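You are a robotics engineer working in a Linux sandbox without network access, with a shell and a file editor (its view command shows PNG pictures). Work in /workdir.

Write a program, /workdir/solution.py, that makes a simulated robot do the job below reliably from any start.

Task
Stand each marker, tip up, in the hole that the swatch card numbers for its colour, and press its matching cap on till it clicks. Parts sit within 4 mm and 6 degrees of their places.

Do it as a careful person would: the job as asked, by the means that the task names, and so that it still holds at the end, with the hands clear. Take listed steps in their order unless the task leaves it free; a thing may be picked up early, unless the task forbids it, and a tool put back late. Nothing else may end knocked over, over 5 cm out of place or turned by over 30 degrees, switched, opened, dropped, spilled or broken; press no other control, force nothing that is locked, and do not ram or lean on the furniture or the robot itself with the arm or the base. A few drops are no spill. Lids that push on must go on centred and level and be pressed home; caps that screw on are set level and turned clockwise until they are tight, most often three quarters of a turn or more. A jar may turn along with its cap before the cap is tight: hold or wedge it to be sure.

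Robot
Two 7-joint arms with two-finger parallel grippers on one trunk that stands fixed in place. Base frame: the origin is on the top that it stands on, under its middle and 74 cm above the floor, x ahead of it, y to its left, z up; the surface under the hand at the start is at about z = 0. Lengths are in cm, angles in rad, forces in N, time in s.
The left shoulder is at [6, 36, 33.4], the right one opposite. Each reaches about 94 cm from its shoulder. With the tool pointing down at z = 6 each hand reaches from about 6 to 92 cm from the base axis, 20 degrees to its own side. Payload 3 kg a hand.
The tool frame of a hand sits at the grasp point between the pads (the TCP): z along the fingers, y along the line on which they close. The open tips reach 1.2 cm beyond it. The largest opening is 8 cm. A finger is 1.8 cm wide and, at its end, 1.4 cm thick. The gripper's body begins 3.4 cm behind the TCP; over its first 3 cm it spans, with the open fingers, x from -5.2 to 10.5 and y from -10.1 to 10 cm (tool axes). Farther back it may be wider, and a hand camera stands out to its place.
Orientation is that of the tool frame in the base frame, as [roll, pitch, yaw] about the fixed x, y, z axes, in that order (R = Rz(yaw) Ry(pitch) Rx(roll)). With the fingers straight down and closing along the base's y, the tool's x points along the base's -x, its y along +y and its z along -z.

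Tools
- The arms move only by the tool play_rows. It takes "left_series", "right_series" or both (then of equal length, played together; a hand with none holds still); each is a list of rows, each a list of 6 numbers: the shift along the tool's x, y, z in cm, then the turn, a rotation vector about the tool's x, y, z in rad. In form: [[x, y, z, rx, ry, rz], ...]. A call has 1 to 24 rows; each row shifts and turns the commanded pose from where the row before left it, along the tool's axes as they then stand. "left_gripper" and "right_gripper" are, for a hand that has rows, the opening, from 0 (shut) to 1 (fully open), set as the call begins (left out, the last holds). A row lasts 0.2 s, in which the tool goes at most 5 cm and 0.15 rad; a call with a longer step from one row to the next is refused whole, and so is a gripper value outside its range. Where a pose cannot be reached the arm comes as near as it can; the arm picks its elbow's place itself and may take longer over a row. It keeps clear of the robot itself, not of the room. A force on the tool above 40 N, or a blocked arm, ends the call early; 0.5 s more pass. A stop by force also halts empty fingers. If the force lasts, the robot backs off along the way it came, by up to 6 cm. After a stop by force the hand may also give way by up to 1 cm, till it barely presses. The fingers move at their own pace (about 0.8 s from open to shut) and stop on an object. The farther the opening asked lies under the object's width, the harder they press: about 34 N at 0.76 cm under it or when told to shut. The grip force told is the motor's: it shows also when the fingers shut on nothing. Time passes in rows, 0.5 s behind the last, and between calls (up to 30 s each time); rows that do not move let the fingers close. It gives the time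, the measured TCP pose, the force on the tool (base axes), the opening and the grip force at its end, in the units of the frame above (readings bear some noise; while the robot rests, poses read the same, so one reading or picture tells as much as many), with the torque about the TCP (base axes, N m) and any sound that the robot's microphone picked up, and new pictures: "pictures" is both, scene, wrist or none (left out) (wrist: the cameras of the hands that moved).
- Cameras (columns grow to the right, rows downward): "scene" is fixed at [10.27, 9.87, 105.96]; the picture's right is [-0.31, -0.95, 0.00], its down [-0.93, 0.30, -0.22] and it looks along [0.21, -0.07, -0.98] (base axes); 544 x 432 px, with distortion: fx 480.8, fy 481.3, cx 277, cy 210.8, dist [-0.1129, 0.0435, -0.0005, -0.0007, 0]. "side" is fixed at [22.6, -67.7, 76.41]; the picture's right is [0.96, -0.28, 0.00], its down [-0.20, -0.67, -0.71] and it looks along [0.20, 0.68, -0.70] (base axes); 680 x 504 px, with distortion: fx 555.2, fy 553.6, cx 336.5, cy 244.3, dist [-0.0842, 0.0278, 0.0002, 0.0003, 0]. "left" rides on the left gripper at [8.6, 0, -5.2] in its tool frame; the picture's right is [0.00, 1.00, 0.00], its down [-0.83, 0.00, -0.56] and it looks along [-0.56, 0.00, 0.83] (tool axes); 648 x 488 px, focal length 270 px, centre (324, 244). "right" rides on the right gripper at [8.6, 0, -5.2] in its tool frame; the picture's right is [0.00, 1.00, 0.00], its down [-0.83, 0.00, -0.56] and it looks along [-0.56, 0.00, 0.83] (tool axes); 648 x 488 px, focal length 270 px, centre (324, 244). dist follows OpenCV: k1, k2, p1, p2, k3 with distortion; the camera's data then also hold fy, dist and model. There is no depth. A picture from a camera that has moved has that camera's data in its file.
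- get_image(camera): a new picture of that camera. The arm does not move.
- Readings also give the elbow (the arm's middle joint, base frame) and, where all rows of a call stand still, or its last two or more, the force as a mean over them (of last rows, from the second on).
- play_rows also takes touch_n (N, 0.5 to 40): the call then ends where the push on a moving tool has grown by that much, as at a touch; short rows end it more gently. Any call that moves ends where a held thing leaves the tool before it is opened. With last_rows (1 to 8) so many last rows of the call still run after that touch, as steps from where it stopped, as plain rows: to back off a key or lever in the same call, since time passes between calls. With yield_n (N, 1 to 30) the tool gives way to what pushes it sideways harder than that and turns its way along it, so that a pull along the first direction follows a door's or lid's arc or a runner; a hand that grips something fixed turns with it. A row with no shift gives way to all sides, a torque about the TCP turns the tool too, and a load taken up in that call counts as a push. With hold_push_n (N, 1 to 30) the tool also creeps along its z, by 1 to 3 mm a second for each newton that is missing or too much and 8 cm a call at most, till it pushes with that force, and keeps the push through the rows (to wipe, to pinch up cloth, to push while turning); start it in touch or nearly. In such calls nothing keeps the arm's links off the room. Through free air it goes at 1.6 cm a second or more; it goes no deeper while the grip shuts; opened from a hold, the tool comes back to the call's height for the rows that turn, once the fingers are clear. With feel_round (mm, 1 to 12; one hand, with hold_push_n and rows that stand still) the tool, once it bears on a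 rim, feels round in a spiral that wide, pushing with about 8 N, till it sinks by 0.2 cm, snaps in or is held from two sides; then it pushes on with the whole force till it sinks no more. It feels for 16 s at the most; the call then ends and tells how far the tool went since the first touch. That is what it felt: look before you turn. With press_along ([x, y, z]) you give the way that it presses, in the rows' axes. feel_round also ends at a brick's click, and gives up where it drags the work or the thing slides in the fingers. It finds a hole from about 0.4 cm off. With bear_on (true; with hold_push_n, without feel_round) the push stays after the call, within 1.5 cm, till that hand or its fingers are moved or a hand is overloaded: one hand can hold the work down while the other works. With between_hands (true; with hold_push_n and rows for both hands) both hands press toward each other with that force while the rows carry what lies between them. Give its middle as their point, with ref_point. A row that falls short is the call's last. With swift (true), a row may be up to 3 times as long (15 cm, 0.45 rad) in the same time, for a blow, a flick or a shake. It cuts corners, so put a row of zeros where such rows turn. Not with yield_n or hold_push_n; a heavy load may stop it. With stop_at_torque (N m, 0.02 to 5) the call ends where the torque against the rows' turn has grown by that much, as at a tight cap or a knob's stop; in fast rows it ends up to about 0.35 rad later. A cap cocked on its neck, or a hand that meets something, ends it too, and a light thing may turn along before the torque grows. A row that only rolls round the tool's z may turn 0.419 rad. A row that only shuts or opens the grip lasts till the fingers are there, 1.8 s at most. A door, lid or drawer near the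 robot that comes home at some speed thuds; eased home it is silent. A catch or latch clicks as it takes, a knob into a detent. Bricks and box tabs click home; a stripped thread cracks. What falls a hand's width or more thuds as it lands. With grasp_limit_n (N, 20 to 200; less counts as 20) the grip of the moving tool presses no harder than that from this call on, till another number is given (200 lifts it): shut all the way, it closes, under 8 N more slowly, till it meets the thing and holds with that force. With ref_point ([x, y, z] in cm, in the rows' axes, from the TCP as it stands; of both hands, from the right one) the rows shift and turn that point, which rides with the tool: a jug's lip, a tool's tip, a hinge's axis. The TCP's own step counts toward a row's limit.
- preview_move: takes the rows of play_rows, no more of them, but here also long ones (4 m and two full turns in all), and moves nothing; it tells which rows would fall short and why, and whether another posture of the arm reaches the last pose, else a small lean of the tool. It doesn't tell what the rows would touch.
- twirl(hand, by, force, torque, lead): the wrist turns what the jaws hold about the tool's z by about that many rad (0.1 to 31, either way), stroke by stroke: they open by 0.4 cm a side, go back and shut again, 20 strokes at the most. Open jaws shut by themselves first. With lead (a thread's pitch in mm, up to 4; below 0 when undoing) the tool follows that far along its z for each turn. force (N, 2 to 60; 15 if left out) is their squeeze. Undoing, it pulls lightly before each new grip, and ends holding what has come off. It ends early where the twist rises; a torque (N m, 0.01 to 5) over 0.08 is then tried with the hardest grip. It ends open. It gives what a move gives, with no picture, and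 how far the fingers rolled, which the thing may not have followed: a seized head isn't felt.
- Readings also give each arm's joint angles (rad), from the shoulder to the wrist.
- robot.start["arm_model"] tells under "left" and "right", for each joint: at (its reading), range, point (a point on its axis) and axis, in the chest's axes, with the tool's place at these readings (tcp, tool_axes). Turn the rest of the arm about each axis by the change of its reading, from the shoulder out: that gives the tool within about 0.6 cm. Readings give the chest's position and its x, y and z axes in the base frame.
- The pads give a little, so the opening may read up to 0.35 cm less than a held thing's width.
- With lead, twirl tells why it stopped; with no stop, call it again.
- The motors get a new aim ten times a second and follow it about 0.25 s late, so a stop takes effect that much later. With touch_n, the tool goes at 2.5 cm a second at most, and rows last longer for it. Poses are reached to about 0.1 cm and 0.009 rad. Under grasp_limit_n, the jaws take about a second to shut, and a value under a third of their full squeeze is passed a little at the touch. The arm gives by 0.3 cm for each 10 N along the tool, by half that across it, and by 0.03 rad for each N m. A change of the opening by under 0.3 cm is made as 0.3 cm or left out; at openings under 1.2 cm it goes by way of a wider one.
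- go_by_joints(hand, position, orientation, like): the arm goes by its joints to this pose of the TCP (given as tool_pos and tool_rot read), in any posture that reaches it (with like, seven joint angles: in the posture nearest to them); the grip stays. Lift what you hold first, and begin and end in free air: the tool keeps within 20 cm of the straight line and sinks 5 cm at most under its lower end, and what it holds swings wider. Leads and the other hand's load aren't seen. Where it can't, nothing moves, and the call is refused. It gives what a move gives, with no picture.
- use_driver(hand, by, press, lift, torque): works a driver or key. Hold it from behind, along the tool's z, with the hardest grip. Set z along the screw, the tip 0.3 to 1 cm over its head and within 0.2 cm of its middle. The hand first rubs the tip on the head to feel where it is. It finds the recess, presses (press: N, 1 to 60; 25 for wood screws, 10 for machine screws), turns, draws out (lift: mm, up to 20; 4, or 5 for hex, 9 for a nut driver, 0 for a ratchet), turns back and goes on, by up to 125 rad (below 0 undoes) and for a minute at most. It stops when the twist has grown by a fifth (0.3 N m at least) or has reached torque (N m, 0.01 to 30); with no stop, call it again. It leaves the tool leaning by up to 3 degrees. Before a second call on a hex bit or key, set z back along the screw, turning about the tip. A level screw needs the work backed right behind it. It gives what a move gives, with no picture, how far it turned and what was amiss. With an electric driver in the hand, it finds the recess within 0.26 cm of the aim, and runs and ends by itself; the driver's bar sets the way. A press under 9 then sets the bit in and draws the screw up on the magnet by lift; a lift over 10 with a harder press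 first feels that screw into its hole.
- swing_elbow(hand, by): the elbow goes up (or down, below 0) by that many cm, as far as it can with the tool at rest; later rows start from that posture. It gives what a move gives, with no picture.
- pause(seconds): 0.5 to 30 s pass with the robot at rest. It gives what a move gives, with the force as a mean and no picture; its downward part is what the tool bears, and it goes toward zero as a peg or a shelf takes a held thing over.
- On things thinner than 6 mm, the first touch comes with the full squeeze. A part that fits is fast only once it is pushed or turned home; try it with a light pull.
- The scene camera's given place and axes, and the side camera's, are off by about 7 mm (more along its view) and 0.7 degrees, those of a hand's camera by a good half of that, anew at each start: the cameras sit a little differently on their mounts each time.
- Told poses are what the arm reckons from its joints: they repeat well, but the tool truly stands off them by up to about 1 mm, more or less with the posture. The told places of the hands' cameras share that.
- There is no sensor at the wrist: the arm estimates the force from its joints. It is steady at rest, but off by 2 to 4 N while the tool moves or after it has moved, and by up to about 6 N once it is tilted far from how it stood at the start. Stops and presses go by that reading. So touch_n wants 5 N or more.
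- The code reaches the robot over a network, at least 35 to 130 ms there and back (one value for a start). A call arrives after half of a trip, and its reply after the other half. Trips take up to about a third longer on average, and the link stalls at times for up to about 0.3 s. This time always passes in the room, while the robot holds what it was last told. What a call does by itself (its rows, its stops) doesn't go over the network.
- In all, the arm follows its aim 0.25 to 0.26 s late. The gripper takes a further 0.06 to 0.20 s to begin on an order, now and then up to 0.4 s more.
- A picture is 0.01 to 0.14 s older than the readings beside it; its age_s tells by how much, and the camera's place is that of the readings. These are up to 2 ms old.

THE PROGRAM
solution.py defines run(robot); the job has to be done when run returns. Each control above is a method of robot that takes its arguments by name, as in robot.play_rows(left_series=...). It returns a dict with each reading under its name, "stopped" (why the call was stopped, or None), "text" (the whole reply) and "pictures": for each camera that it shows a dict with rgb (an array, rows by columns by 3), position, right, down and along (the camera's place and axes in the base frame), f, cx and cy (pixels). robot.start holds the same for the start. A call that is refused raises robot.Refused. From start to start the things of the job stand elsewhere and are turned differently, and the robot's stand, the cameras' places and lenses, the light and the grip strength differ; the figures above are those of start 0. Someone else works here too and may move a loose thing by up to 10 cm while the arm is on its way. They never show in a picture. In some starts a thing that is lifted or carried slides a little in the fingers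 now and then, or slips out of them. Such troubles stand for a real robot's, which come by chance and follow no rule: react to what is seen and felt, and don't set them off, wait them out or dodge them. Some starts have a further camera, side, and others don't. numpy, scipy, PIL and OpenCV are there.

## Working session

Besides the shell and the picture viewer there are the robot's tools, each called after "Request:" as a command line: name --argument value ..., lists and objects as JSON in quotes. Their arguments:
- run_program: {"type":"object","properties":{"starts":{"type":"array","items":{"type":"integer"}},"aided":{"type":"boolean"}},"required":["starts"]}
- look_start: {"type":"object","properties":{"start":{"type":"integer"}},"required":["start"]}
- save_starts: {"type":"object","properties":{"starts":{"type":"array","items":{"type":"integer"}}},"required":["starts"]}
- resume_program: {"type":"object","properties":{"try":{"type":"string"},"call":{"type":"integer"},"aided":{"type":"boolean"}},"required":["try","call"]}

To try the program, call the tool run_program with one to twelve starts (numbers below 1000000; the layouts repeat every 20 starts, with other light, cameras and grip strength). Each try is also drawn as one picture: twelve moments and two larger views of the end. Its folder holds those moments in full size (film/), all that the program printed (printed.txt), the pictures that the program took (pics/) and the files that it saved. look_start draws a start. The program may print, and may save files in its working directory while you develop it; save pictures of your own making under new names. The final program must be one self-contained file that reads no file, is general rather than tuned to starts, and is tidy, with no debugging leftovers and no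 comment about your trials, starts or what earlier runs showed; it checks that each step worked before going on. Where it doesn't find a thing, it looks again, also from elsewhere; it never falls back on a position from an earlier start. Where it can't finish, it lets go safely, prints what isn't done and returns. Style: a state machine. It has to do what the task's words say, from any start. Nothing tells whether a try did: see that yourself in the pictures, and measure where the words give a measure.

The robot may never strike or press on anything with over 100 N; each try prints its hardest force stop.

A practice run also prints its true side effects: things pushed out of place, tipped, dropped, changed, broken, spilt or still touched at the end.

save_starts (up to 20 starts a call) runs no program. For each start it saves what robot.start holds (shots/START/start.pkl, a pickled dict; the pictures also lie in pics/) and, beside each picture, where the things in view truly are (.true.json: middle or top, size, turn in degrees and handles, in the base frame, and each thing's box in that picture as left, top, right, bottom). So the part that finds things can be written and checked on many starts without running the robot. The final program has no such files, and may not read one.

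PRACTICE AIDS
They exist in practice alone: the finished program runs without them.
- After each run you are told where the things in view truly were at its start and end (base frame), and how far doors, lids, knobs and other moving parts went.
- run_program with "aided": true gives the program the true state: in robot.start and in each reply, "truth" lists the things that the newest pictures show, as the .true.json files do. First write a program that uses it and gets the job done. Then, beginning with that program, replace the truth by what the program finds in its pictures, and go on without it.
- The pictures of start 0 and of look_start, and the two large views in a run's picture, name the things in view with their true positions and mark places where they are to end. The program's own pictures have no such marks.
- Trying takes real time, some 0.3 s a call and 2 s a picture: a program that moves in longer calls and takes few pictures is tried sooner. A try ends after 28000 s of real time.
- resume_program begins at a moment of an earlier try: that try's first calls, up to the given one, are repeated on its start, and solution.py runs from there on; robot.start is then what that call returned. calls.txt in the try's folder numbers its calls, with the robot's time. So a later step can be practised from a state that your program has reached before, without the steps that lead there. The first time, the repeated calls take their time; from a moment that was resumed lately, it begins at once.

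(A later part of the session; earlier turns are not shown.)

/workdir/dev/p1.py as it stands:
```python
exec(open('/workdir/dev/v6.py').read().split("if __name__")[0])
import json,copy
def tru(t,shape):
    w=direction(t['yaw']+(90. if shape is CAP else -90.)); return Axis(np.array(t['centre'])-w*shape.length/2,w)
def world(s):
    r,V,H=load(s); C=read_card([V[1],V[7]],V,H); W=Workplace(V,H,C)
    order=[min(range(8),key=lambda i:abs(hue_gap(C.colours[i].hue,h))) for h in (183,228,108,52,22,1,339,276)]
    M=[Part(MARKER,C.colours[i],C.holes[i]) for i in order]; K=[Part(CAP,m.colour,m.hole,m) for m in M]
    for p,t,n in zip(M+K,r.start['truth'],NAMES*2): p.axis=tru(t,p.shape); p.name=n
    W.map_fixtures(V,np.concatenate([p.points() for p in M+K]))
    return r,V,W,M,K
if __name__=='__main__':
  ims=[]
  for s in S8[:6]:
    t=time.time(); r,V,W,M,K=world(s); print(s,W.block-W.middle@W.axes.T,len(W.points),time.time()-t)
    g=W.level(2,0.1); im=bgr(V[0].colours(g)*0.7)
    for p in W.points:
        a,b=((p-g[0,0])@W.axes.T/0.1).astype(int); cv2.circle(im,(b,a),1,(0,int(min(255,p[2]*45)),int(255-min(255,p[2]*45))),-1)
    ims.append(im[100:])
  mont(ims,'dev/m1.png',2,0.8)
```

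```bash
cd /workdir; cat src/f_plan.py
```

```text
# ---------------------------------------------------------------- planning

# Half of the hand as boxes in the tool frame: body, plug, camera, its stalk, wrist and its bulge.
HAND_BOXES = [((-2.15, 0, -10.5), (2.15, 10.5, -3.25)), ((-5.4, 0, -8.3), (-2, 2.1, -4.2)),
              ((7.0, 0, -8.6), (11.1, 1.6, -4.6)), ((2, 0, -10.2), (8.2, 0.8, -6.8)),
              ((-4.8, 0, -28), (4.8, 4.8, -10.8)), ((-3.4, 0, -16.7), (3.4, 10, -11.3))]
PLENTY = 3.0                # clearance beyond which more is no better
COMFORTABLE = 0.55
TIGHTEST = 0.12
HOVER = 6.5                 # above a grasp, for the last look
JOINT_LEEWAY = np.array([0.2, 0.2, 0.2, 0.08, 0.3, 0.2, 0.3])
WRIST_BEND = 0.15           # rad; with less, two of the wrist's axes line up
RELEASE_GAP = 0.45          # between each finger and a part that has been let go
CAP_SEAT = 10.75            # the station on a marker that its cap's mouth comes down to
NOSE = 12.95                # and the one below its felt that the mouth may catch on
STEEP = 0.8                 # the sine of the slope from which a part counts as standing on end
REACH_ACROSS = 22.0         # how far an arm works beyond the middle of the block
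CLEAR_OF_TRUNK = 27.0       # how far ahead a raised hand stays
# Headings and tilts of the hand for looking at something.
FROM_ABOVE = ((145, 8), (215, 8), (180, 32), (180, -8), (90, 15), (270, 15), (120, -8), (240, -8), (180, 52))
FROM_BEYOND = ((35, -15), (-35, -15), (10, -10), (-60, -15), (60, -15))

# grip: where the part will be in the tool frame.  width: what the shut fingers should read.
Grasp = namedtuple("Grasp", "arm pose opening grip width")


class Part:
    """A marker or a cap, and what is known of it."""

    def __init__(self, shape, colour, hole, marker=None):
        self.shape, self.colour, self.hole, self.marker = shape, colour, hole, marker
        self.axis = None
        self.sure = False       # its place is known well enough to reach for it
        self.flat = False       # known to lie level
        self.home = False       # standing in its hole, or pressed on its marker
        self.clicked = False
        self.judged = None      # the axis for which can_wait was worked out
        self.can_wait = True
        self.tries = 0
        self.failures = []      # (grasp, distance): grasps like it within that distance are not tried again

    def failed_with(self, grasp):
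        return any(grasp.arm is old.arm and np.linalg.norm(grasp.pose.pos - old.pose.pos) < distance
                   and abs(grasp.pose.az - old.pose.az) < 8 and abs(grasp.pose.tilt - old.pose.tilt) < 10
                   for old, distance in self.failures)

    def points(self, axis=None):
        """Points on its surface."""
        axis = axis or self.axis
        stations = np.linspace(0, self.shape.length, int(self.shape.length / 0.45) + 1)
        ring = direction(np.arange(0, 360, 45.0))[:, :2] @ np.linalg.svd(axis.way[None])[2][1:]
        radii = np.interp(stations, *self.shape.profile.T)
        return (axis.at(stations)[:, None] + radii[:, None, None] * ring).reshape(-1, 3)


def box_gap(local, boxes):
    """The least distance from points in the tool frame to boxes that stand for both of its halves."""
    x, y, z = local[:, 0], np.abs(local[:, 1]), local[:, 2]
    least = PLENTY ** 2
    for low, high in boxes:
        near = np.nonzero((z > low[2] - PLENTY) & (z < high[2] + PLENTY) & (y < high[1] + PLENTY))[0]
        squares = sum(np.maximum(np.maximum(a - v[near], v[near] - b), 0) ** 2 for v, a, b in zip((x, y, z), low, high))
        least = squares.min(initial=least)
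    return float(np.sqrt(least))


@cache
def hand_model(opening):
    """The fingers as boxes, with the space between their tips, and all corners of the hand."""
    (low, high), *roots = finger_boxes(opening)
    fingers = [((low[0], 0, low[2]), high), *roots]
    half = np.concatenate([box_corners(*box) for box in fingers + HAND_BOXES])
    return fingers, np.concatenate([half, half * [1, -1, 1]])


def line_gap(points, start, end):
    span = end - start
    shares = np.clip((points - start) @ span / (span @ span), 0, 1)
    return np.linalg.norm(points - start - shares[:, None] * span, axis=1).min()


def finger_reach(lean):
    """How far the fingertips reach below the TCP when they lean by this much."""
    return 1.2 * np.cos(np.radians(lean)) + 0.9 * abs(np.sin(np.radians(lean)))


def grasp_across(part, axis, station, lean, bite, gap, skew=0.0, side=-1):
    """Fingers on either side of a lying part, bite cm below its axis; the camera is towards its end on this side."""
    toward = side * axis.way
    above = axis.at(station) + (finger_reach(lean) - bite) * unit(UP - axis.way[2] * axis.way)
    pose = Pose(above, heading_of(toward), lean + np.degrees(np.arcsin(toward[2])))
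    width = 2 * part.shape.radius
    opening = 1.4 / np.cos(np.radians(skew)) + 2 * abs(np.tan(np.radians(skew))) + 2 * gap
    return Grasp(None, pose._replace(az=pose.az + skew), opening, axis.in_frame(pose.pos, pose.rot), width)


def grasp_by_ends(part, axis, lean, shift, gap, side):
    """Fingers on the two ends of a lying cap, shift cm off its axis."""
    az = heading_of(axis.way) + 90 * side
    pose = Pose(axis.at(CAP.length / 2) + (finger_reach(lean) - 0.55) * UP + shift * direction(az), az, lean)
    return Grasp(None, pose, CAP.length + 2 * gap, axis.in_frame(pose.pos, pose.rot), CAP.length)


def grasp_on_end(part, axis, az, tilt, gap):
    """Fingers on either side of a part that stands on end, a third of the way down."""
    pose = Pose(axis.at(part.shape.length * (0.5 + np.sign(axis.way[2]) / 6)), az, tilt)
    return Grasp(None, pose, 1.4 + 2 * gap, axis.in_frame(pose.pos, pose.rot), 2 * part.shape.radius)


def choices(make, **options):
    """(cost, thing) for each mix of the options, cheapest first. An option maps its values to their costs."""
    mixes = sorted(product(*(option.items() for option in options.values())), key=lambda mix: sum(c for _, c in mix))
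    for mix in mixes:
        yield sum(cost for _, cost in mix), make(**{name: value for name, (value, _) in zip(options, mix)})


def working_grasps(part, axis):
    """Grasps from which the hand can swing the part upright, with the camera looking at its lower end."""
    if part.shape is MARKER:
        return choices(partial(grasp_across, part, axis), lean={40: 0, 45: 0.1, 33: 0.15, 26: 0.4},
                       station={8.4: 0, 9.4: 0.15, 10.3: 0.2, 10.7: 0.3, 7.4: 0.4},
                       bite={0.9: 0, 0.7: 0.1, 0.48: 0.3}, gap={0.7: 0, 0.4: 0.25})
    return choices(partial(grasp_across, part, axis), lean={38: 0, 32: 0.08, 45: 0.12, 25: 0.3},
                   station={3.3: 0, 3.7: 0.05, 2.8: 0.15}, bite={0.55: 0, 0.42: 0.25}, gap={0.55: 0, 0.3: 0.25},
                   skew={0: 0, -10: 0.35, 10: 0.35})


def moving_grasps(part, axis):
    """Grasps that will do to lay a part down elsewhere."""
    if abs(axis.way[2]) > STEEP:
        return choices(partial(grasp_on_end, part, axis), az={az: abs(az - 180) / 300 for az in range(0, 360, 30)},
                       tilt={55: 0, 45: 0.2, 35: 0.5}, gap={0.7: 0, 0.35: 0.25})
    length, sides = part.shape.length, {-1: 0, 1: 0}
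    leans = {0: 0, -15: 0.05, 15: 0.05, 25: 0.12, -25: 0.15, 32: 0.18, 42: 0.3}
    across = choices(partial(grasp_across, part, axis), lean=leans, side=sides, bite={0.53: 0, 0.38: 0.3},
                     station={0.5 * length: 0, 0.25 * length: 0.15, 0.75 * length: 0.15}, gap={0.55: 0, 0.3: 0.25},
                     skew={0: 0, -18: 0.3, 18: 0.3, -35: 0.6, 35: 0.6})
    if part.shape is MARKER or abs(axis.way[2]) > 0.12:
        return across
    by_ends = choices(partial(grasp_by_ends, part, axis), lean=leans, side=sides,
                      shift={0: 0.2, -0.45: 0.45, 0.45: 0.45}, gap={0.6: 0, 0.3: 0.25})
    return merge(across, by_ends, key=lambda choice: choice[0])


def cheapest(candidates, room, accept, least=TIGHTEST):
    """What accept makes of the best candidate that it takes; tight room counts as a cost."""
    waiting = []
    for count, (cost, thing) in enumerate(chain(candidates, [(np.inf, None)])):
        while waiting and waiting[0][0] <= cost:
            result = accept(heappop(waiting)[2])
            if result is not None:
                return result
        gap = room(thing) if thing is not None else 0.0
        if gap >= least:
            heappush(waiting, (cost + 2.5 * max(COMFORTABLE - gap, 0), count, thing))
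    return None


def upright_pose(grip, end, az):
    """The pose that holds a part upright with its lower end there."""
    tilt = np.degrees(np.arctan2(grip.way[0], -grip.way[2]))
    return Pose(end - tool_frame(az, tilt) @ grip.end, az, tilt)


def lying_pose(grip, axis, length):
    """The pose that lays a held part along this level axis, as nearly as the hand may lean."""
    middle, by_ends = grip.at(length / 2), abs(grip.way[1]) > 0.7
    slope = -middle[0] / middle[2] if by_ends else grip.way[2] / grip.way[0]
    tilt = np.clip(np.degrees(np.arctan(slope)), -25, 30 if by_ends else 48)
    way = tool_frame(0, tilt) @ grip.way
    az = heading_of(axis.way) - heading_of(way)
    return Pose(axis.end - tool_frame(az, tilt) @ grip.end, az, tilt).raised(max(-way[2], 0) * length)


class Planner:
    """Finds grasps, places and ways that keep clear of the work place and the parts."""

    def __init__(self, place, arms, parts):
        self.place, self.arms, self.parts = place, arms, parts
        for arm in arms:
            arm.elbow_limit = max(arm.elbow_limit, (arm.side * place.mat[:, 1]).max() + ROOM_BESIDE_MAT - 9)

    def seat(self, part):
        """Where a part belongs."""
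        foot = self.place.holes[part.hole] - HOLE_DEPTH * UP
        return Axis(foot + (CAP_SEAT * UP if part.shape is CAP else 0), UP)

    def seated(self, part, axis):
        """Whether this is where the part belongs."""
        ends = np.array([0, part.shape.length])
        return axis is not None and np.linalg.norm(axis.at(ends) - self.seat(part).at(ends), axis=1).max() < 1.5

    def lying_under(self, part, axis):
        """Where a part comes to lie on the mat if it is let go at axis."""
        way, half = direction(heading_of(axis.way)), part.shape.length / 2
        return Axis(axis.at(half) * [1, 1, 0] + (self.place.mat_z + part.shape.radius) * UP - half * way, way)

    def turn(self, part):
        """When a part is due: the near row's markers, their caps, the far row's markers, their caps."""
        far = (self.place.holes[part.hole] - self.place.middle) @ self.place.axes[0] > 0
        return 2 * int(far) + (part.shape is CAP)

    def obstacles(self, *without, turn=0):
        """Points on everything but these parts, as it is now or will be by a later turn."""
        clouds = [self.place.points]
        for part in self.parts:
            axis = self.seat(part) if self.turn(part) < turn and not part.home else part.axis
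            if axis is not None and part not in without:
                clouds.append(part.points(axis))
        return np.concatenate(clouds)

    def room(self, pose, opening, cloud, held=None):
        """The least clearance of the hand, and of what it holds (the ends of its axis, in the tool frame)."""
        rot = pose.rot
        fingers, corners = hand_model(round(opening, 1))
        corners = pose.pos + corners @ rot.T
        height = (corners[:, 2] - self.place.floor(corners)).min()
        if height < 0.1 or self.place.walls(corners).min() < 0:
            return 0.0
        local = (cloud - pose.pos) @ rot
        local = local[(np.abs(local[:, 1]) < 14) & (np.abs(local[:, 0] - 3) < 12)] if held is None else local
        gap = min(box_gap(local, fingers + HAND_BOXES), height + 0.45)
        return gap if held is None else min(gap, line_gap(local, *held) - 0.7)

    def reach(self, arm, pose, cloud):
        """The pose as this arm takes it, or None where it can't or its wrist has no room."""
        pose = arm.wound(pose)
        joints = arm.posture(pose) if arm.side * (self.place.middle[1] - pose.pos[1]) < REACH_ACROSS else None
        if joints is None or (arm.leeway(joints) < JOINT_LEEWAY).any() or joints[5] < WRIST_BEND:
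            return None
        points = arm.forward(joints)[2]
        clear = min(line_gap(cloud, points[3], points[5]), line_gap(cloud, points[5], points[6]),
                    self.place.walls(points[5:]).min())
        return pose if clear > 7 else None

    def nearest_arms(self, point):
        return sorted(self.arms, key=lambda arm: arm.side * (self.place.middle[1] - point[1]))

    def find_grasp(self, part, axis, candidates, cloud, usable, least=TIGHTEST):
        """The best of these grasps that an arm can reach and for which usable(grasp) holds."""
        own = part.points(axis)
        cloud = cloud[np.linalg.norm(cloud - axis.end, axis=1) < 42]
        reachable, heights = {}, (0, HOVER, 16) if least > TIGHTEST else (0, HOVER)

        def room(grasp):
            gap = self.room(grasp.pose, grasp.opening, cloud)
            return gap and min(gap, box_gap((own - grasp.pose.pos) @ grasp.pose.rot, HAND_BOXES))

        def accept(grasp):
            for arm in self.nearest_arms(axis.end):
                key = arm, round(grasp.pose.az), round(grasp.pose.tilt)
                if key not in reachable:
                    reachable[key] = all(self.reach(arm, grasp.pose.raised(z), cloud) for z in heights)
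                taken = grasp._replace(arm=arm, pose=arm.wound(grasp.pose))
                if reachable[key] and not part.failed_with(taken) and usable(taken):
                    return taken
            return None

        return cheapest(candidates, room, accept, least)

    def seating(self, part, arm, grip, cloud):
        """The pose in which this arm holds the part where it belongs, or None."""
        end, opening = self.seat(part).end, 2 * (part.shape.radius + RELEASE_GAP)
        turns = {0: 0, -15: 0.1, 15: 0.1, -30: 0.2, 30: 0.2, -50: 0.4, 50: 0.4, -90: 0.8, 90: 0.8, 180: 1.0}
        return cheapest(choices(lambda az: upright_pose(grip, end, az), az=turns),
                        lambda pose: self.room(pose, opening, cloud),
                        lambda pose: self.reach(arm, pose.raised(7), cloud) and self.reach(arm, pose, cloud), 0.25)

    def working_grasp(self, part, axis=None, turn=0, least=TIGHTEST):
        """A grasp from which the part can go straight to where it belongs, or None."""
        axis = axis or part.axis
        at_seat = self.obstacles(part, part.marker, turn=turn)
        at_seat = at_seat[np.linalg.norm(at_seat - self.place.middle, axis=1) < 36]
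        seatable = {}

        def usable(grasp):
            key = grasp.arm, *np.round(grasp.grip.end, 1)
            if key not in seatable:
                seatable[key] = self.seating(part, grasp.arm, grasp.grip, at_seat) is not None
            return seatable[key]

        return self.find_grasp(part, axis, working_grasps(part, axis), self.obstacles(part, turn=turn), usable, least)

    def moving_grasp(self, part, turn=0, least=TIGHTEST):
        """A grasp with which the part can be laid down in a better place, or None."""
        spots = {}

        def usable(grasp):
            key = grasp.arm, *np.round(grasp.grip.way, 1)
            if key not in spots and len(spots) < 6:
                spots[key] = next(self.lay_bys(part, grasp.arm, grasp.grip, grasp.width, turn), None)
            return spots.get(key) is not None

        return self.find_grasp(part, part.axis, moving_grasps(part, part.axis), self.obstacles(part, turn=turn), usable, least)

    def can_wait(self, cap):
        """Whether there will still be room to take this cap when its turn comes."""
        turn = self.turn(cap)
        if cap.judged is None or np.linalg.norm(cap.judged.end - cap.axis.end) > 0.4:
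            cap.judged = cap.axis
            cap.can_wait = bool(cap.flat and self.working_grasp(cap, turn=turn, least=0.4) or self.moving_grasp(cap, turn, 0.45))
        return cap.can_wait

    def lay_bys(self, part, arm, grip, width, turn=0):
        """Poses that lay the held part on a free spot of the mat where it is easy to take, the best first."""
        place, shape = self.place, part.shape
        now, due = self.obstacles(part, turn=turn), self.obstacles(part, turn=self.turn(part))
        things = cKDTree(now[place.beyond(place.mat, now) < -0.3, :2])
        grid = place.level(place.mat_z + shape.radius, 1.2).reshape(-1, 3)
        off = (grid - place.middle) @ place.axes.T
        spots = []
        for heading, cost in {0: 0, 45: 1, -45: 1, 90: 1.5, -90: 1.5}.items():
            way = direction(heading)
            line = grid[:, None] + np.linspace(-0.5, 0.5, 7)[:, None] * shape.length * way
            on_mat = np.nonzero(place.beyond(place.mat, line).max(axis=1) < -1)[0]
            space = things.query(line[on_mat, :, :2])[0].min(axis=1) - shape.radius
            costs = cost + np.abs(off[on_mat, 0] - 12) / 5 + np.abs(grid[on_mat, 1] - part.axis.end[1]) / 30
            spots += [(c + max(3 - s, 0), Axis(ends[0], way)) for c, s, ends in zip(costs, space, line[on_mat]) if s > 1.3]
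        tried = 0
        for _, axis in sorted(spots, key=lambda spot: spot[0]):
            pose, usual = lying_pose(grip, axis, shape.length), next(working_grasps(part, axis))[1]
            if (self.room(usual.pose.raised(0.4), usual.opening, due) < 0.7
                    or self.room(pose, width + 0.15 + 2 * RELEASE_GAP, now) < 0.5
                    or not all(self.reach(arm, pose.raised(z), now) for z in (0, 16))):
                continue
            if self.working_grasp(part, axis, self.turn(part), 0.45):
                yield arm.wound(pose)
            tried += 1
            if tried > 8:
                return

    def viewpoints(self, target, distance, angles):
        """(arm, pose) for views of target from these sides."""
        cloud = self.obstacles()
        for az, tilt in angles:
            for arm, farther in product(self.nearest_arms(target), (0, 8)):
                pose = viewing_pose(target, az, tilt, distance + farther, 8)
                pose = pose.shifted([max(CLEAR_OF_TRUNK - pose.pos[0], 0), 0, 0])
                pose = self.room(pose, FULL_OPENING, cloud) > 2 and self.reach(arm, pose, cloud)
                if pose:
                    yield arm, pose
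                    break

    def route(self, arm, goal, cloud, held, opening):
        """Corners of a way up, across and down to goal, with the way across as low as is safe; or None.

        The arm cannot rise straight close to its shoulder, nor high at full stretch, so the way may also slant.
        """
        start, outwards = arm.pose, self.place.axes[0]
        joints = arm.posture(start)

        def steps(corners):
            return [pose for a, b in zip(corners, corners[1:]) for pose in a.line_to(b, 2.5, 0.15)]

        def clear(corners, least):
            return all(self.room(pose, opening, cloud, held) > least for pose in steps(corners))

        for slants, detour, dip in product(((0, 0), (10, 0), (0, 10), (10, 10)), (None, 13, 19), (0, 16)):
            attempts = 0
            for z in max(start.pos[2], goal.pos[2]) + np.arange(-dip, 0 if dip else 32, 4):
                first, last = (pose.at_height(max(z, pose.pos[2])).shifted(slant * outwards)
                               for pose, slant in zip((start, goal), slants))
                across = [first, last]
                if detour:
                    via = first.towards(last, 0.5)
                    short = max((self.place.middle - via.pos) @ outwards + detour, 0)
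                    across.insert(1, via.shifted(short * outwards)._replace(tilt=0.0))
                slanted = [leg for leg, slant in zip(([start, first], [last, goal]), slants) if slant]
                if clear(across, 2.0) and all(clear(leg, 0.8) for leg in slanted):
                    poses = steps([start, *across, goal])
                    if len(arm.track(arm.joints if joints is None else joints, poses, True)) == len(poses):
                        return across
                    attempts += 1
                    if attempts == 3:
                        break
        return None
```

```bash
cd /workdir; cat src/e_scene.py; cat dev/p2.py dev/bench.py; ls runs/011_start56 runs/011_start56/film
```

```text
# ---------------------------------------------------------------- the swatch card

Card = namedtuple("Card", "colours holes middle right up half_width half_height")


def balance_colours(views, holes):
    """Set each camera's gains so that the mat beyond the block looks grey."""
    mat = plane_grid(holes.mean(axis=0) + [12, 0, -BLOCK_HEIGHT], 4, 12, 0.4).reshape(-1, 3)
    for arm in dict.fromkeys(view.arm for view in views):
        seen = [sample(view.raw, view.project(mat[view.shows(mat)])) for view in views if view.arm is arm]
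        shares = np.concatenate(seen) + 1
        arm.gains = 1 / np.median(shares / shares.mean(axis=1, keepdims=True), axis=0)
    for view in views:
        view.calibrate()


def spot_swatches(view):
    """The solid squares of colour in a picture: (colour, middle pixel), or None unless there is one a hole."""
    hue, saturation = hue_and_saturation(view.rgb)
    vivid = (saturation > 0.33) & ~(wooden(view.rgb) & (saturation < 0.6)) & (view.unblocked > 0)
    swatches = []
    for rows, columns in blobs(cv2.morphologyEx(vivid.astype(np.uint8), cv2.MORPH_OPEN, np.ones((19, 19))), 600):
        pixels = np.column_stack([columns, rows]).astype(np.float32)
        sides = cv2.minAreaRect(pixels)[1]
        if len(pixels) > 0.8 * np.prod(sides) and max(sides) < 1.6 * min(sides):
            colour = hue_and_saturation(np.median(view.rgb[rows, columns], axis=0))
            swatches.append((Colour(*map(float, colour)), pixels.mean(axis=0)))
    return swatches if len(swatches) == HOLE_COUNT else None


def meeting_point(eyes, rays):
    across = np.eye(3) - rays[:, :, None] * rays[:, None, :]
    return np.linalg.solve(across.sum(axis=0), np.einsum("nij,nj->i", across, eyes))


def glyph(view, middle, down, right, half_height, half_width):
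    """The tallest dark figure in an upright window, scaled to a set size and contrast; or None."""
    grid = plane_grid(middle, half_height, half_width, half_height / 40, down, right)
    if not view.shows(grid).all():
        return None
    light = view.colours(grid).max(axis=-1)
    paper, ink = np.quantile(light, [0.7, 0.03])
    dark = ramp(light, paper, ink)
    figures = blobs(dark > 0.5, 60)
    if ink > 0.75 * paper or not figures:
        return None
    rows, columns = max(figures, key=lambda figure: np.ptp(figure[0]))
    scale = 32 / (np.ptp(rows) + 1)
    column = (columns.min() + columns.max()) / 2
    figure = np.zeros(dark.shape, np.uint8)
    figure[rows, columns] = 1
    warp = np.array([[scale, 0, 16 - scale * column], [0, scale, 4 - scale * rows.min()]])
    patch = cv2.warpAffine(dark * cv2.dilate(figure, disc(2)), warp, (32, 40))
    patch = cv2.GaussianBlur(patch, (0, 0), 1.0).ravel()
    return unit(patch - patch.mean())


def hole_glyphs(views, holes):
    """The number written beside each hole, on the side that it is read from; or None."""
    along = unit(holes[HOLE_COUNT // 2 - 1] - holes[0])
    down = np.cross(along, UP) * np.sign(np.cross(along, UP) @ -holes[0])
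    glyphs = []
    for hole in holes:
        middle = hole + 1.95 * down
        sharpest = sorted(views, key=lambda view: np.linalg.norm(view.eye - hole) / view.steepness(hole))[:4]
        seen = [glyph(view, middle, down, np.cross(UP, down), 1.1, 0.9) for view in sharpest]
        seen = [g for g in seen if g is not None]
        if not seen:
            return None
        glyphs.append(unit(np.mean(seen, axis=0)))
    return np.array(glyphs)


def read_card(card_views, views, holes):
    """Each swatch's colour and the hole that bears the same number, and where the card stands; or None."""
    sightings = [(view, spot_swatches(view)) for view in card_views]
    sightings = [(view, swatches) for view, swatches in sightings if swatches]
    numbers = hole_glyphs(views, holes)
    if len(sightings) < 2 or numbers is None:
        return None
    colours, middles = [], []
    for colour, _ in sightings[0][1]:
        same = [min(swatches, key=lambda s: abs(hue_gap(s[0].hue, colour.hue))) for _, swatches in sightings]
        rays = np.array([view.rays(pixel) for (view, _), (_, pixel) in zip(sightings, same)])
        middles.append(meeting_point(np.array([view.eye for view, _ in sightings]), rays))
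        colours.append(Colour(colour.hue + np.mean([hue_gap(c.hue, colour.hue) for c, _ in same]),
                              np.mean([c.saturation for c, _ in same])))
    middles = np.array(middles)
    middle = middles.mean(axis=0)
    normal = np.linalg.svd(middles - middle)[2][2]
    normal *= np.sign(normal @ (card_views[0].eye - middle))
    right = unit(np.cross(UP, normal))
    up = np.cross(normal, right)
    gaps = np.linalg.norm(middles[:, None] - middles, axis=-1)
    pitch = gaps[gaps > 0].min()
    fit = np.zeros((HOLE_COUNT, HOLE_COUNT))
    for (view, _), (i, swatch) in product(sightings, enumerate(middles)):
        number = glyph(view, swatch - 0.42 * pitch * right, -up, right, 0.32 * pitch, 0.16 * pitch)
        if number is not None:
            fit[i] += numbers @ number / len(sightings)
    swatch_order, hole_order = linear_sum_assignment(-fit)
    if np.abs((middles - middle) @ normal).max() > 1 or fit[swatch_order, hole_order].min() < 0.4:
        return None
    return Card(colours, hole_order, middle - 0.15 * pitch * right, right, up,
                np.abs((middles - middle) @ right).max() + 0.65 * pitch, np.abs((middles - middle) @ up).max() + pitch)


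def on_card(card, view, points):
    """Which of these points the view sees against the card, or would see behind it."""
    normal, rays = np.cross(card.right, card.up), points - view.eye
    reach = ((card.middle - view.eye) @ normal) / np.minimum(rays @ normal, -1e-6)
    hits = view.eye + rays * reach[..., None] - card.middle
    return (np.abs(hits @ card.right) < card.half_width) & (np.abs(hits @ card.up) < card.half_height) & (
        hits[..., 2] + card.middle[2] > 0)


# ---------------------------------------------------------------- the work place

PEG_HEIGHT = 1.3
RAIL_HEIGHT = 0.8
CLUTTER_HEIGHT = 6.0
ROOM_BESIDE_MAT = 27.0


def agreed(views, grid, is_so, is_not):
    """The points of a grid where some view finds colours that pass is_so, and none finds any that pass is_not."""
    some, none = np.zeros(grid.shape[:-1], bool), np.ones(grid.shape[:-1], bool)
    for view in views:
        seen, rgb = view.shows(grid) & (view.steepness(grid) > 0.55), view.colours(grid)
        some |= seen & is_so(rgb)
        none &= ~(seen & is_not(rgb))
    return (some & none).astype(np.uint8)


def columns(tops, floor, spacing):
    """Points that fill the space from these tops down to the floor."""
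    levels = np.arange(0, tops[:, 2].max(initial=0) - floor, spacing)
    points = (tops[:, None] - levels[:, None] * UP).reshape(-1, 3)
    return points[points[:, 2] > floor]


class Workplace:
    """What stays where it is: table, mat, block, rails, pegs, card and whatever lies beside the mat."""

    def __init__(self, views, holes, card):
        self.holes, self.card = holes, card
        self.middle = holes.mean(axis=0)
        self.mat_z = self.middle[2] - BLOCK_HEIGHT
        self.table_z = self.mat_z - MAT_THICKNESS
        along = unit(holes[HOLE_COUNT // 2 - 1] - holes[0])
        along *= np.sign(along[1])
        self.axes = np.array([np.cross(along, UP), along])
        self.mat = self.find_mat(views)
        self.block = self.find_block(views)
        self.points = np.zeros((0, 3))

    def level(self, z, cell):
        """A level grid over the whole work place."""
        return plane_grid(np.array([*(self.middle + 4 * self.axes[0])[:2], z]), 28, 58, cell, *self.axes)

    def rectangle(self, grid, mask):
        """The bounds, along the block's axes, of the patch that lies most about the block."""
        near = np.linalg.norm((grid - self.middle)[..., :2], axis=-1) < 14
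        patch = max(blobs(mask, 1), key=lambda blob: near[blob].sum())
        return np.quantile(grid[patch] @ self.axes.T, [0.002, 0.998], axis=0)

    def find_mat(self, views):
        grid = self.level(self.mat_z, 0.25)
        votes = sum(view.shows(grid) * ~on_card(self.card, view, grid) * view.steepness(grid).clip(0) ** 4
                    * (neutral(view.colours(grid)) - 0.5) for view in views)
        return self.rectangle(grid, cv2.morphologyEx((votes > 0).astype(np.uint8), cv2.MORPH_OPEN, disc(4)))

    def find_block(self, views):
        grid = self.level(self.middle[2], 0.2)
        wood = agreed(views, grid, wooden, lambda rgb: neutral(rgb) > 0.5) * (self.beyond(self.mat, grid) < -1.5)
        wood = cv2.morphologyEx(wood, cv2.MORPH_CLOSE, disc(2))
        return self.rectangle(grid, cv2.morphologyEx(wood, cv2.MORPH_OPEN, disc(4))) + [[-0.15], [0.15]]

    def beyond(self, bounds, points):
        """How far these points are outside a rectangle; below 0 inside."""
        spread = points @ self.axes.T
        return np.maximum(bounds[0] - spread, spread - bounds[1]).max(axis=-1)

    def floor(self, points):
        return np.where(self.beyond(self.mat, points) < 0.3, self.mat_z, self.table_z)

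    def walls(self, points):
        """How far these points keep from where walls may be: behind the card and well beside the mat."""
        behind = (self.card.middle + self.card.half_height * self.card.up) @ self.axes[0] + 1.0
        return -self.beyond([[-np.inf, self.mat[0, 1] - ROOM_BESIDE_MAT], [behind, self.mat[1, 1] + ROOM_BESIDE_MAT]], points)

    def edge(self, bounds, z, spacing):
        (x0, y0), (x1, y1) = bounds
        corners = np.array([(x0, y0), (x0, y1), (x1, y1), (x1, y0), (x0, y0)]) @ self.axes + z * UP
        return np.concatenate([np.linspace(a, b, int(np.linalg.norm(b - a) / spacing)) for a, b in zip(corners, corners[1:])])

    def map_fixtures(self, views, lying):
        """Gather points on all that a hand could run into, apart from the parts, whose points are given."""
        coarse = self.level(self.middle[2], 1.0)
        card = plane_grid(self.card.middle, self.card.half_height, self.card.half_width, 0.8, self.card.up, self.card.right)
        card = card.reshape(-1, 3) + 0.4 * np.cross(self.card.right, self.card.up)
        self.points = np.concatenate([
            self.edge(self.mat, self.mat_z - 0.1, 0.5), coarse[self.beyond(self.block, coarse) < 0],
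            columns(self.edge(self.block, self.middle[2], 0.5), self.mat_z, 0.7), card[card[:, 2] > self.table_z],
            self.woodwork(views, lying), self.clutter(views)])

    def woodwork(self, views, lying):
        """The rails and pegs on the mat."""
        cell = 0.15
        grid = self.level(self.mat_z + 0.7, cell)
        wood = agreed(views, grid, wooden, lambda rgb: neutral(rgb) > 0.8)
        wood &= (self.beyond(self.mat, grid) < -1.5) & (self.beyond(self.block, grid) > 0.2)
        covered = np.zeros_like(wood)
        cells = np.round((lying - grid[0, 0]) @ self.axes.T / cell).astype(int)
        covered[tuple(np.clip(cells, 0, np.array(wood.shape) - 1).T)] = 1
        wood &= 1 - cv2.dilate(covered, disc(2))
        wood = cv2.morphologyEx(wood, cv2.MORPH_OPEN, np.ones((2, 2)))
        wood = cv2.dilate(cv2.morphologyEx(wood, cv2.MORPH_CLOSE, np.ones((1, int(3.4 / cell) | 1))), disc(1))
        points = [np.zeros((0, 3))]
        for rows, cols in blobs(wood, 1):
            if max(np.ptp(rows), np.ptp(cols)) * cell < 1.6:
                ring = grid[rows, cols].mean(axis=0) + 0.42 * direction(np.arange(0, 360, 45.0))
                points.append(columns(ring + (PEG_HEIGHT - 0.7) * UP, self.mat_z, 0.45))
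            else:
                keep = cols % 3 == 0
                points.append(grid[rows[keep], cols[keep]] + (RAIL_HEIGHT - 0.7) * UP)
        return np.concatenate(points)

    def clutter(self, views):
        """A mound over whatever covers the table beside the mat."""
        grid = self.level(self.table_z + 1.5, 0.5)
        other = agreed(views, grid, lambda rgb: ~wooden(rgb), wooden)
        other = cv2.morphologyEx(other, cv2.MORPH_CLOSE, disc(2)) * (self.beyond(self.mat, grid) > 1.5)
        other &= ~on_card(self.card, views[0], grid)
        other = cv2.dilate(cv2.morphologyEx(other, cv2.MORPH_OPEN, disc(3)), disc(1))
        rise = np.minimum(0.5 * cv2.distanceTransform(other, cv2.DIST_L2, 3), CLUTTER_HEIGHT - 1.5)
        return (grid + rise[..., None] * UP)[::2, ::2][other[::2, ::2] > 0]
exec(open("/workdir/dev/p1.py").read().split("\nif __name__")[0])
BASE=world(3)
def layout(s):
    r,V,W0,M0,K0=BASE; T=pickle.load(open(f'shots/{s}/start.pkl','rb')).get('truth')
    if T is None:
        best={}
        for f in glob.glob(f'shots/{s}/pics/*.true.json'):
            d=json.load(open(f)); d=d if isinstance(d,list) else d['things']
            if len(d)>len(best): best=d
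        T=best
    T=[t for t in T if 'marker' in t['name']]
    if len(T)!=16: print(s,'only',len(T)); return None
    d=np.mean([t['centre'] for t in T[:8]],0)-np.mean([t['centre'] for t in r.start['truth'][:8]],0); d[2]=0
    W=copy.copy(W0); W.holes=W0.holes+d; W.middle=W0.middle+d; W.points=W0.points+d; W.mat=W0.mat+d@W.axes.T; W.block=W0.block+d@W.axes.T; W.card=W0.card._replace(middle=W0.card.middle+d)
    M=[Part(MARKER,m.colour,m.hole) for m in M0]; K=[Part(CAP,m.colour,m.hole,m) for m in M]
    for p,t,n in zip(M+K,T,NAMES*2):
        p.axis=tru(t,p.shape); p.name=n; p.sure=True; p.flat=t['tilt']==90
        if t['tilt']!=90:
            w=p.axis.way; c=np.array(t['centre']); up=1 if W.beyond(W.mat,c+w)<W.beyond(W.mat,c-w) else -1; a=np.radians(abs(90-t['tilt'])); w=w*np.cos(a)+up*np.sin(a)*UP; p.axis=Axis(c-w*p.shape.length/2,w)
    j=Job(r)
    for a in j.arms: a.pose=Pose(np.array([40.,a.side*36,36]),180.,0.)
    j.place=W; j.markers,j.caps=M,K; j.planner=Planner(W,j.arms,M+K); return j
F=lambda p:'%.0f,%.0f,%.0f,%.0f,%.0f'%(*p.pos,p.az,p.tilt)
def sim(j,verbose=False):
    out=[]; P=j.planner
    while j.choose() is State.APPROACH:
        p,g=j.part,j.grasp; p.tries+=1; room=P.room(g.pose,g.opening,P.obstacles(p))
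        def go(goal,held=None):
            a=g.arm; cs=P.route(a,a.wound(goal),P.obstacles(p if held is not None else None),held,g.opening)
            if cs is None: out.append('NR(%s %s %s>%s)'%(p.name[:2],a.name[0],F(a.pose),F(a.wound(goal))))
            
            a.pose=a.wound(goal)
        for o in j.arms:
            if o is not g.arm:
                if o not in j.parked and P.route(o,j.parking(o),P.obstacles(),None,3) is None: out.append('NP(%s %s)'%(o.name[0],F(o.pose)))
                o.pose=j.parking(o); j.parked.add(o)
        j.parked.discard(g.arm)
        go(g.pose.raised(HOVER)); g.arm.pose=g.pose.raised(3); held=g.grip.at(np.array([0,p.shape.length]))
        if j.relay:
            pose=next((q for q in P.lay_bys(p,g.arm,g.grip,g.width) if P.route(g.arm,q.raised(4),P.obstacles(p),held,g.width)),None) or next(P.lay_bys(p,g.arm,g.grip,g.width)); a=g.grip.from_frame(pose.pos,pose.rot); go(pose.raised(4),held)
            out.append('[%s%s]'%(p.name[:2],' %.2f'%room if room<.35 else '')); p.axis=a; p.flat=True
        else:
            seat=P.seating(p,g.arm,g.grip,P.obstacles(p,p.marker)); r2=P.room(seat,2.3,P.obstacles(p,p.marker))
            if verbose or room<0.4 or r2<0.4: out.append('%s%s %s t%.0f s%.1f r%.2f az%.0f r%.2f;'%(p.shape.name[0],p.name[:3],g.arm.name[0],g.pose.tilt,-g.grip.end@g.grip.way,room,seat.az,r2))
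            go(seat.raised(9.5),held); g.arm.pose=seat.raised(5); p.axis=P.seat(p); p.home=True
    return out,[(p.name,p.shape.name,(p.axis.at(2.3)-j.place.middle).round(1),round(heading_of(-p.axis.way))) for p in j.markers+j.caps if not p.home]
if __name__=='__main__':
  for s in map(int,sys.argv[1:]):
    j=layout(s)
    if j is None: continue
    t=time.time(); out,left=sim(j); print(s,'%.0fs'%(time.time()-t),' '.join(out),'LEFT' if left else '',left,flush=True)
exec(open('/workdir/dev/lib.py').read())
import re
HUES=(183,228,108,52,22,1,339,276)
def load_run(name):
    r=Rec('runs/'+name); f=f'dev/cal_{name}.pkl'; ids=r.ids()
    if not os.path.exists(f):
        V=[r.view(i) for i in ids[:13]]; cards=[V[1],V[7]]; V=[v for v in V if v not in cards]
        H=calibrate_cameras(V,find_holes(V[0])); balance_colours(V,H)
        for v in cards: v.calibrate()
        C=read_card(cards,V,H); P=Workplace(V,H,C)
        pickle.dump((H,{n:(a.mount,a.gains) for n,a in r.arms.items()},[tuple(c) for c in C.colours],tuple(C)[1:],P.mat,P.block),open(f,'wb'))
    H,m,cols,rest,mat,block=pickle.load(open(f,'rb'))
    for n,a in r.arms.items(): a.mount,a.gains=m[n]
    C=Card([Colour(*c) for c in cols],*rest)
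    P=Workplace.__new__(Workplace); P.holes,P.card,P.middle=H,C,H.mean(0); P.mat_z=P.middle[2]-BLOCK_HEIGHT; P.table_z=P.mat_z-MAT_THICKNESS
    al=unit(H[3]-H[0]); al*=np.sign(al[1]); P.axes=np.array([np.cross(al,UP),al]); P.mat,P.block=mat,block; P.points=np.zeros((0,3))
    r.place=P; r.parts={}
    for c,h in zip(C.colours,C.holes):
        n=NAMES[min(range(8),key=lambda i:abs(hue_gap(c.hue,HUES[i])))]
        r.parts['m'+n]=Part(MARKER,c,h); r.parts['c'+n]=Part(CAP,c,h,r.parts['m'+n])
    r.fits=[(int(m[1]),m[2],m[3],m[0]) for m in re.finditer(r'^ *(\d+) +\d+ +(fit_\w+) (\w+) .*$',open(r.d+'/trace.txt').read(),re.M)]
    return r
def truths(v,shape): return [t for t in v.truth if t['name']==('broad marker' if shape is MARKER else 'marker cap')]
def nearest(v,shape,p): return min(truths(v,shape),key=lambda t:np.linalg.norm(np.array(t['centre'])-p))
R9=['009_start20','009_start22','009_start23','009_start24']
runs/011_start56:
calls.txt
film
film.png
log.pkl
pics
printed.txt
solution.py
trace.txt

runs/011_start56/film:
00_0s.png
01_37s.png
02_61s.png
03_133s.png
04_184s.png
05_229s.png
06_333s.png
07_420s.png
08_580s.png
09_800s.png
10_891s.png
11_997s.png
```

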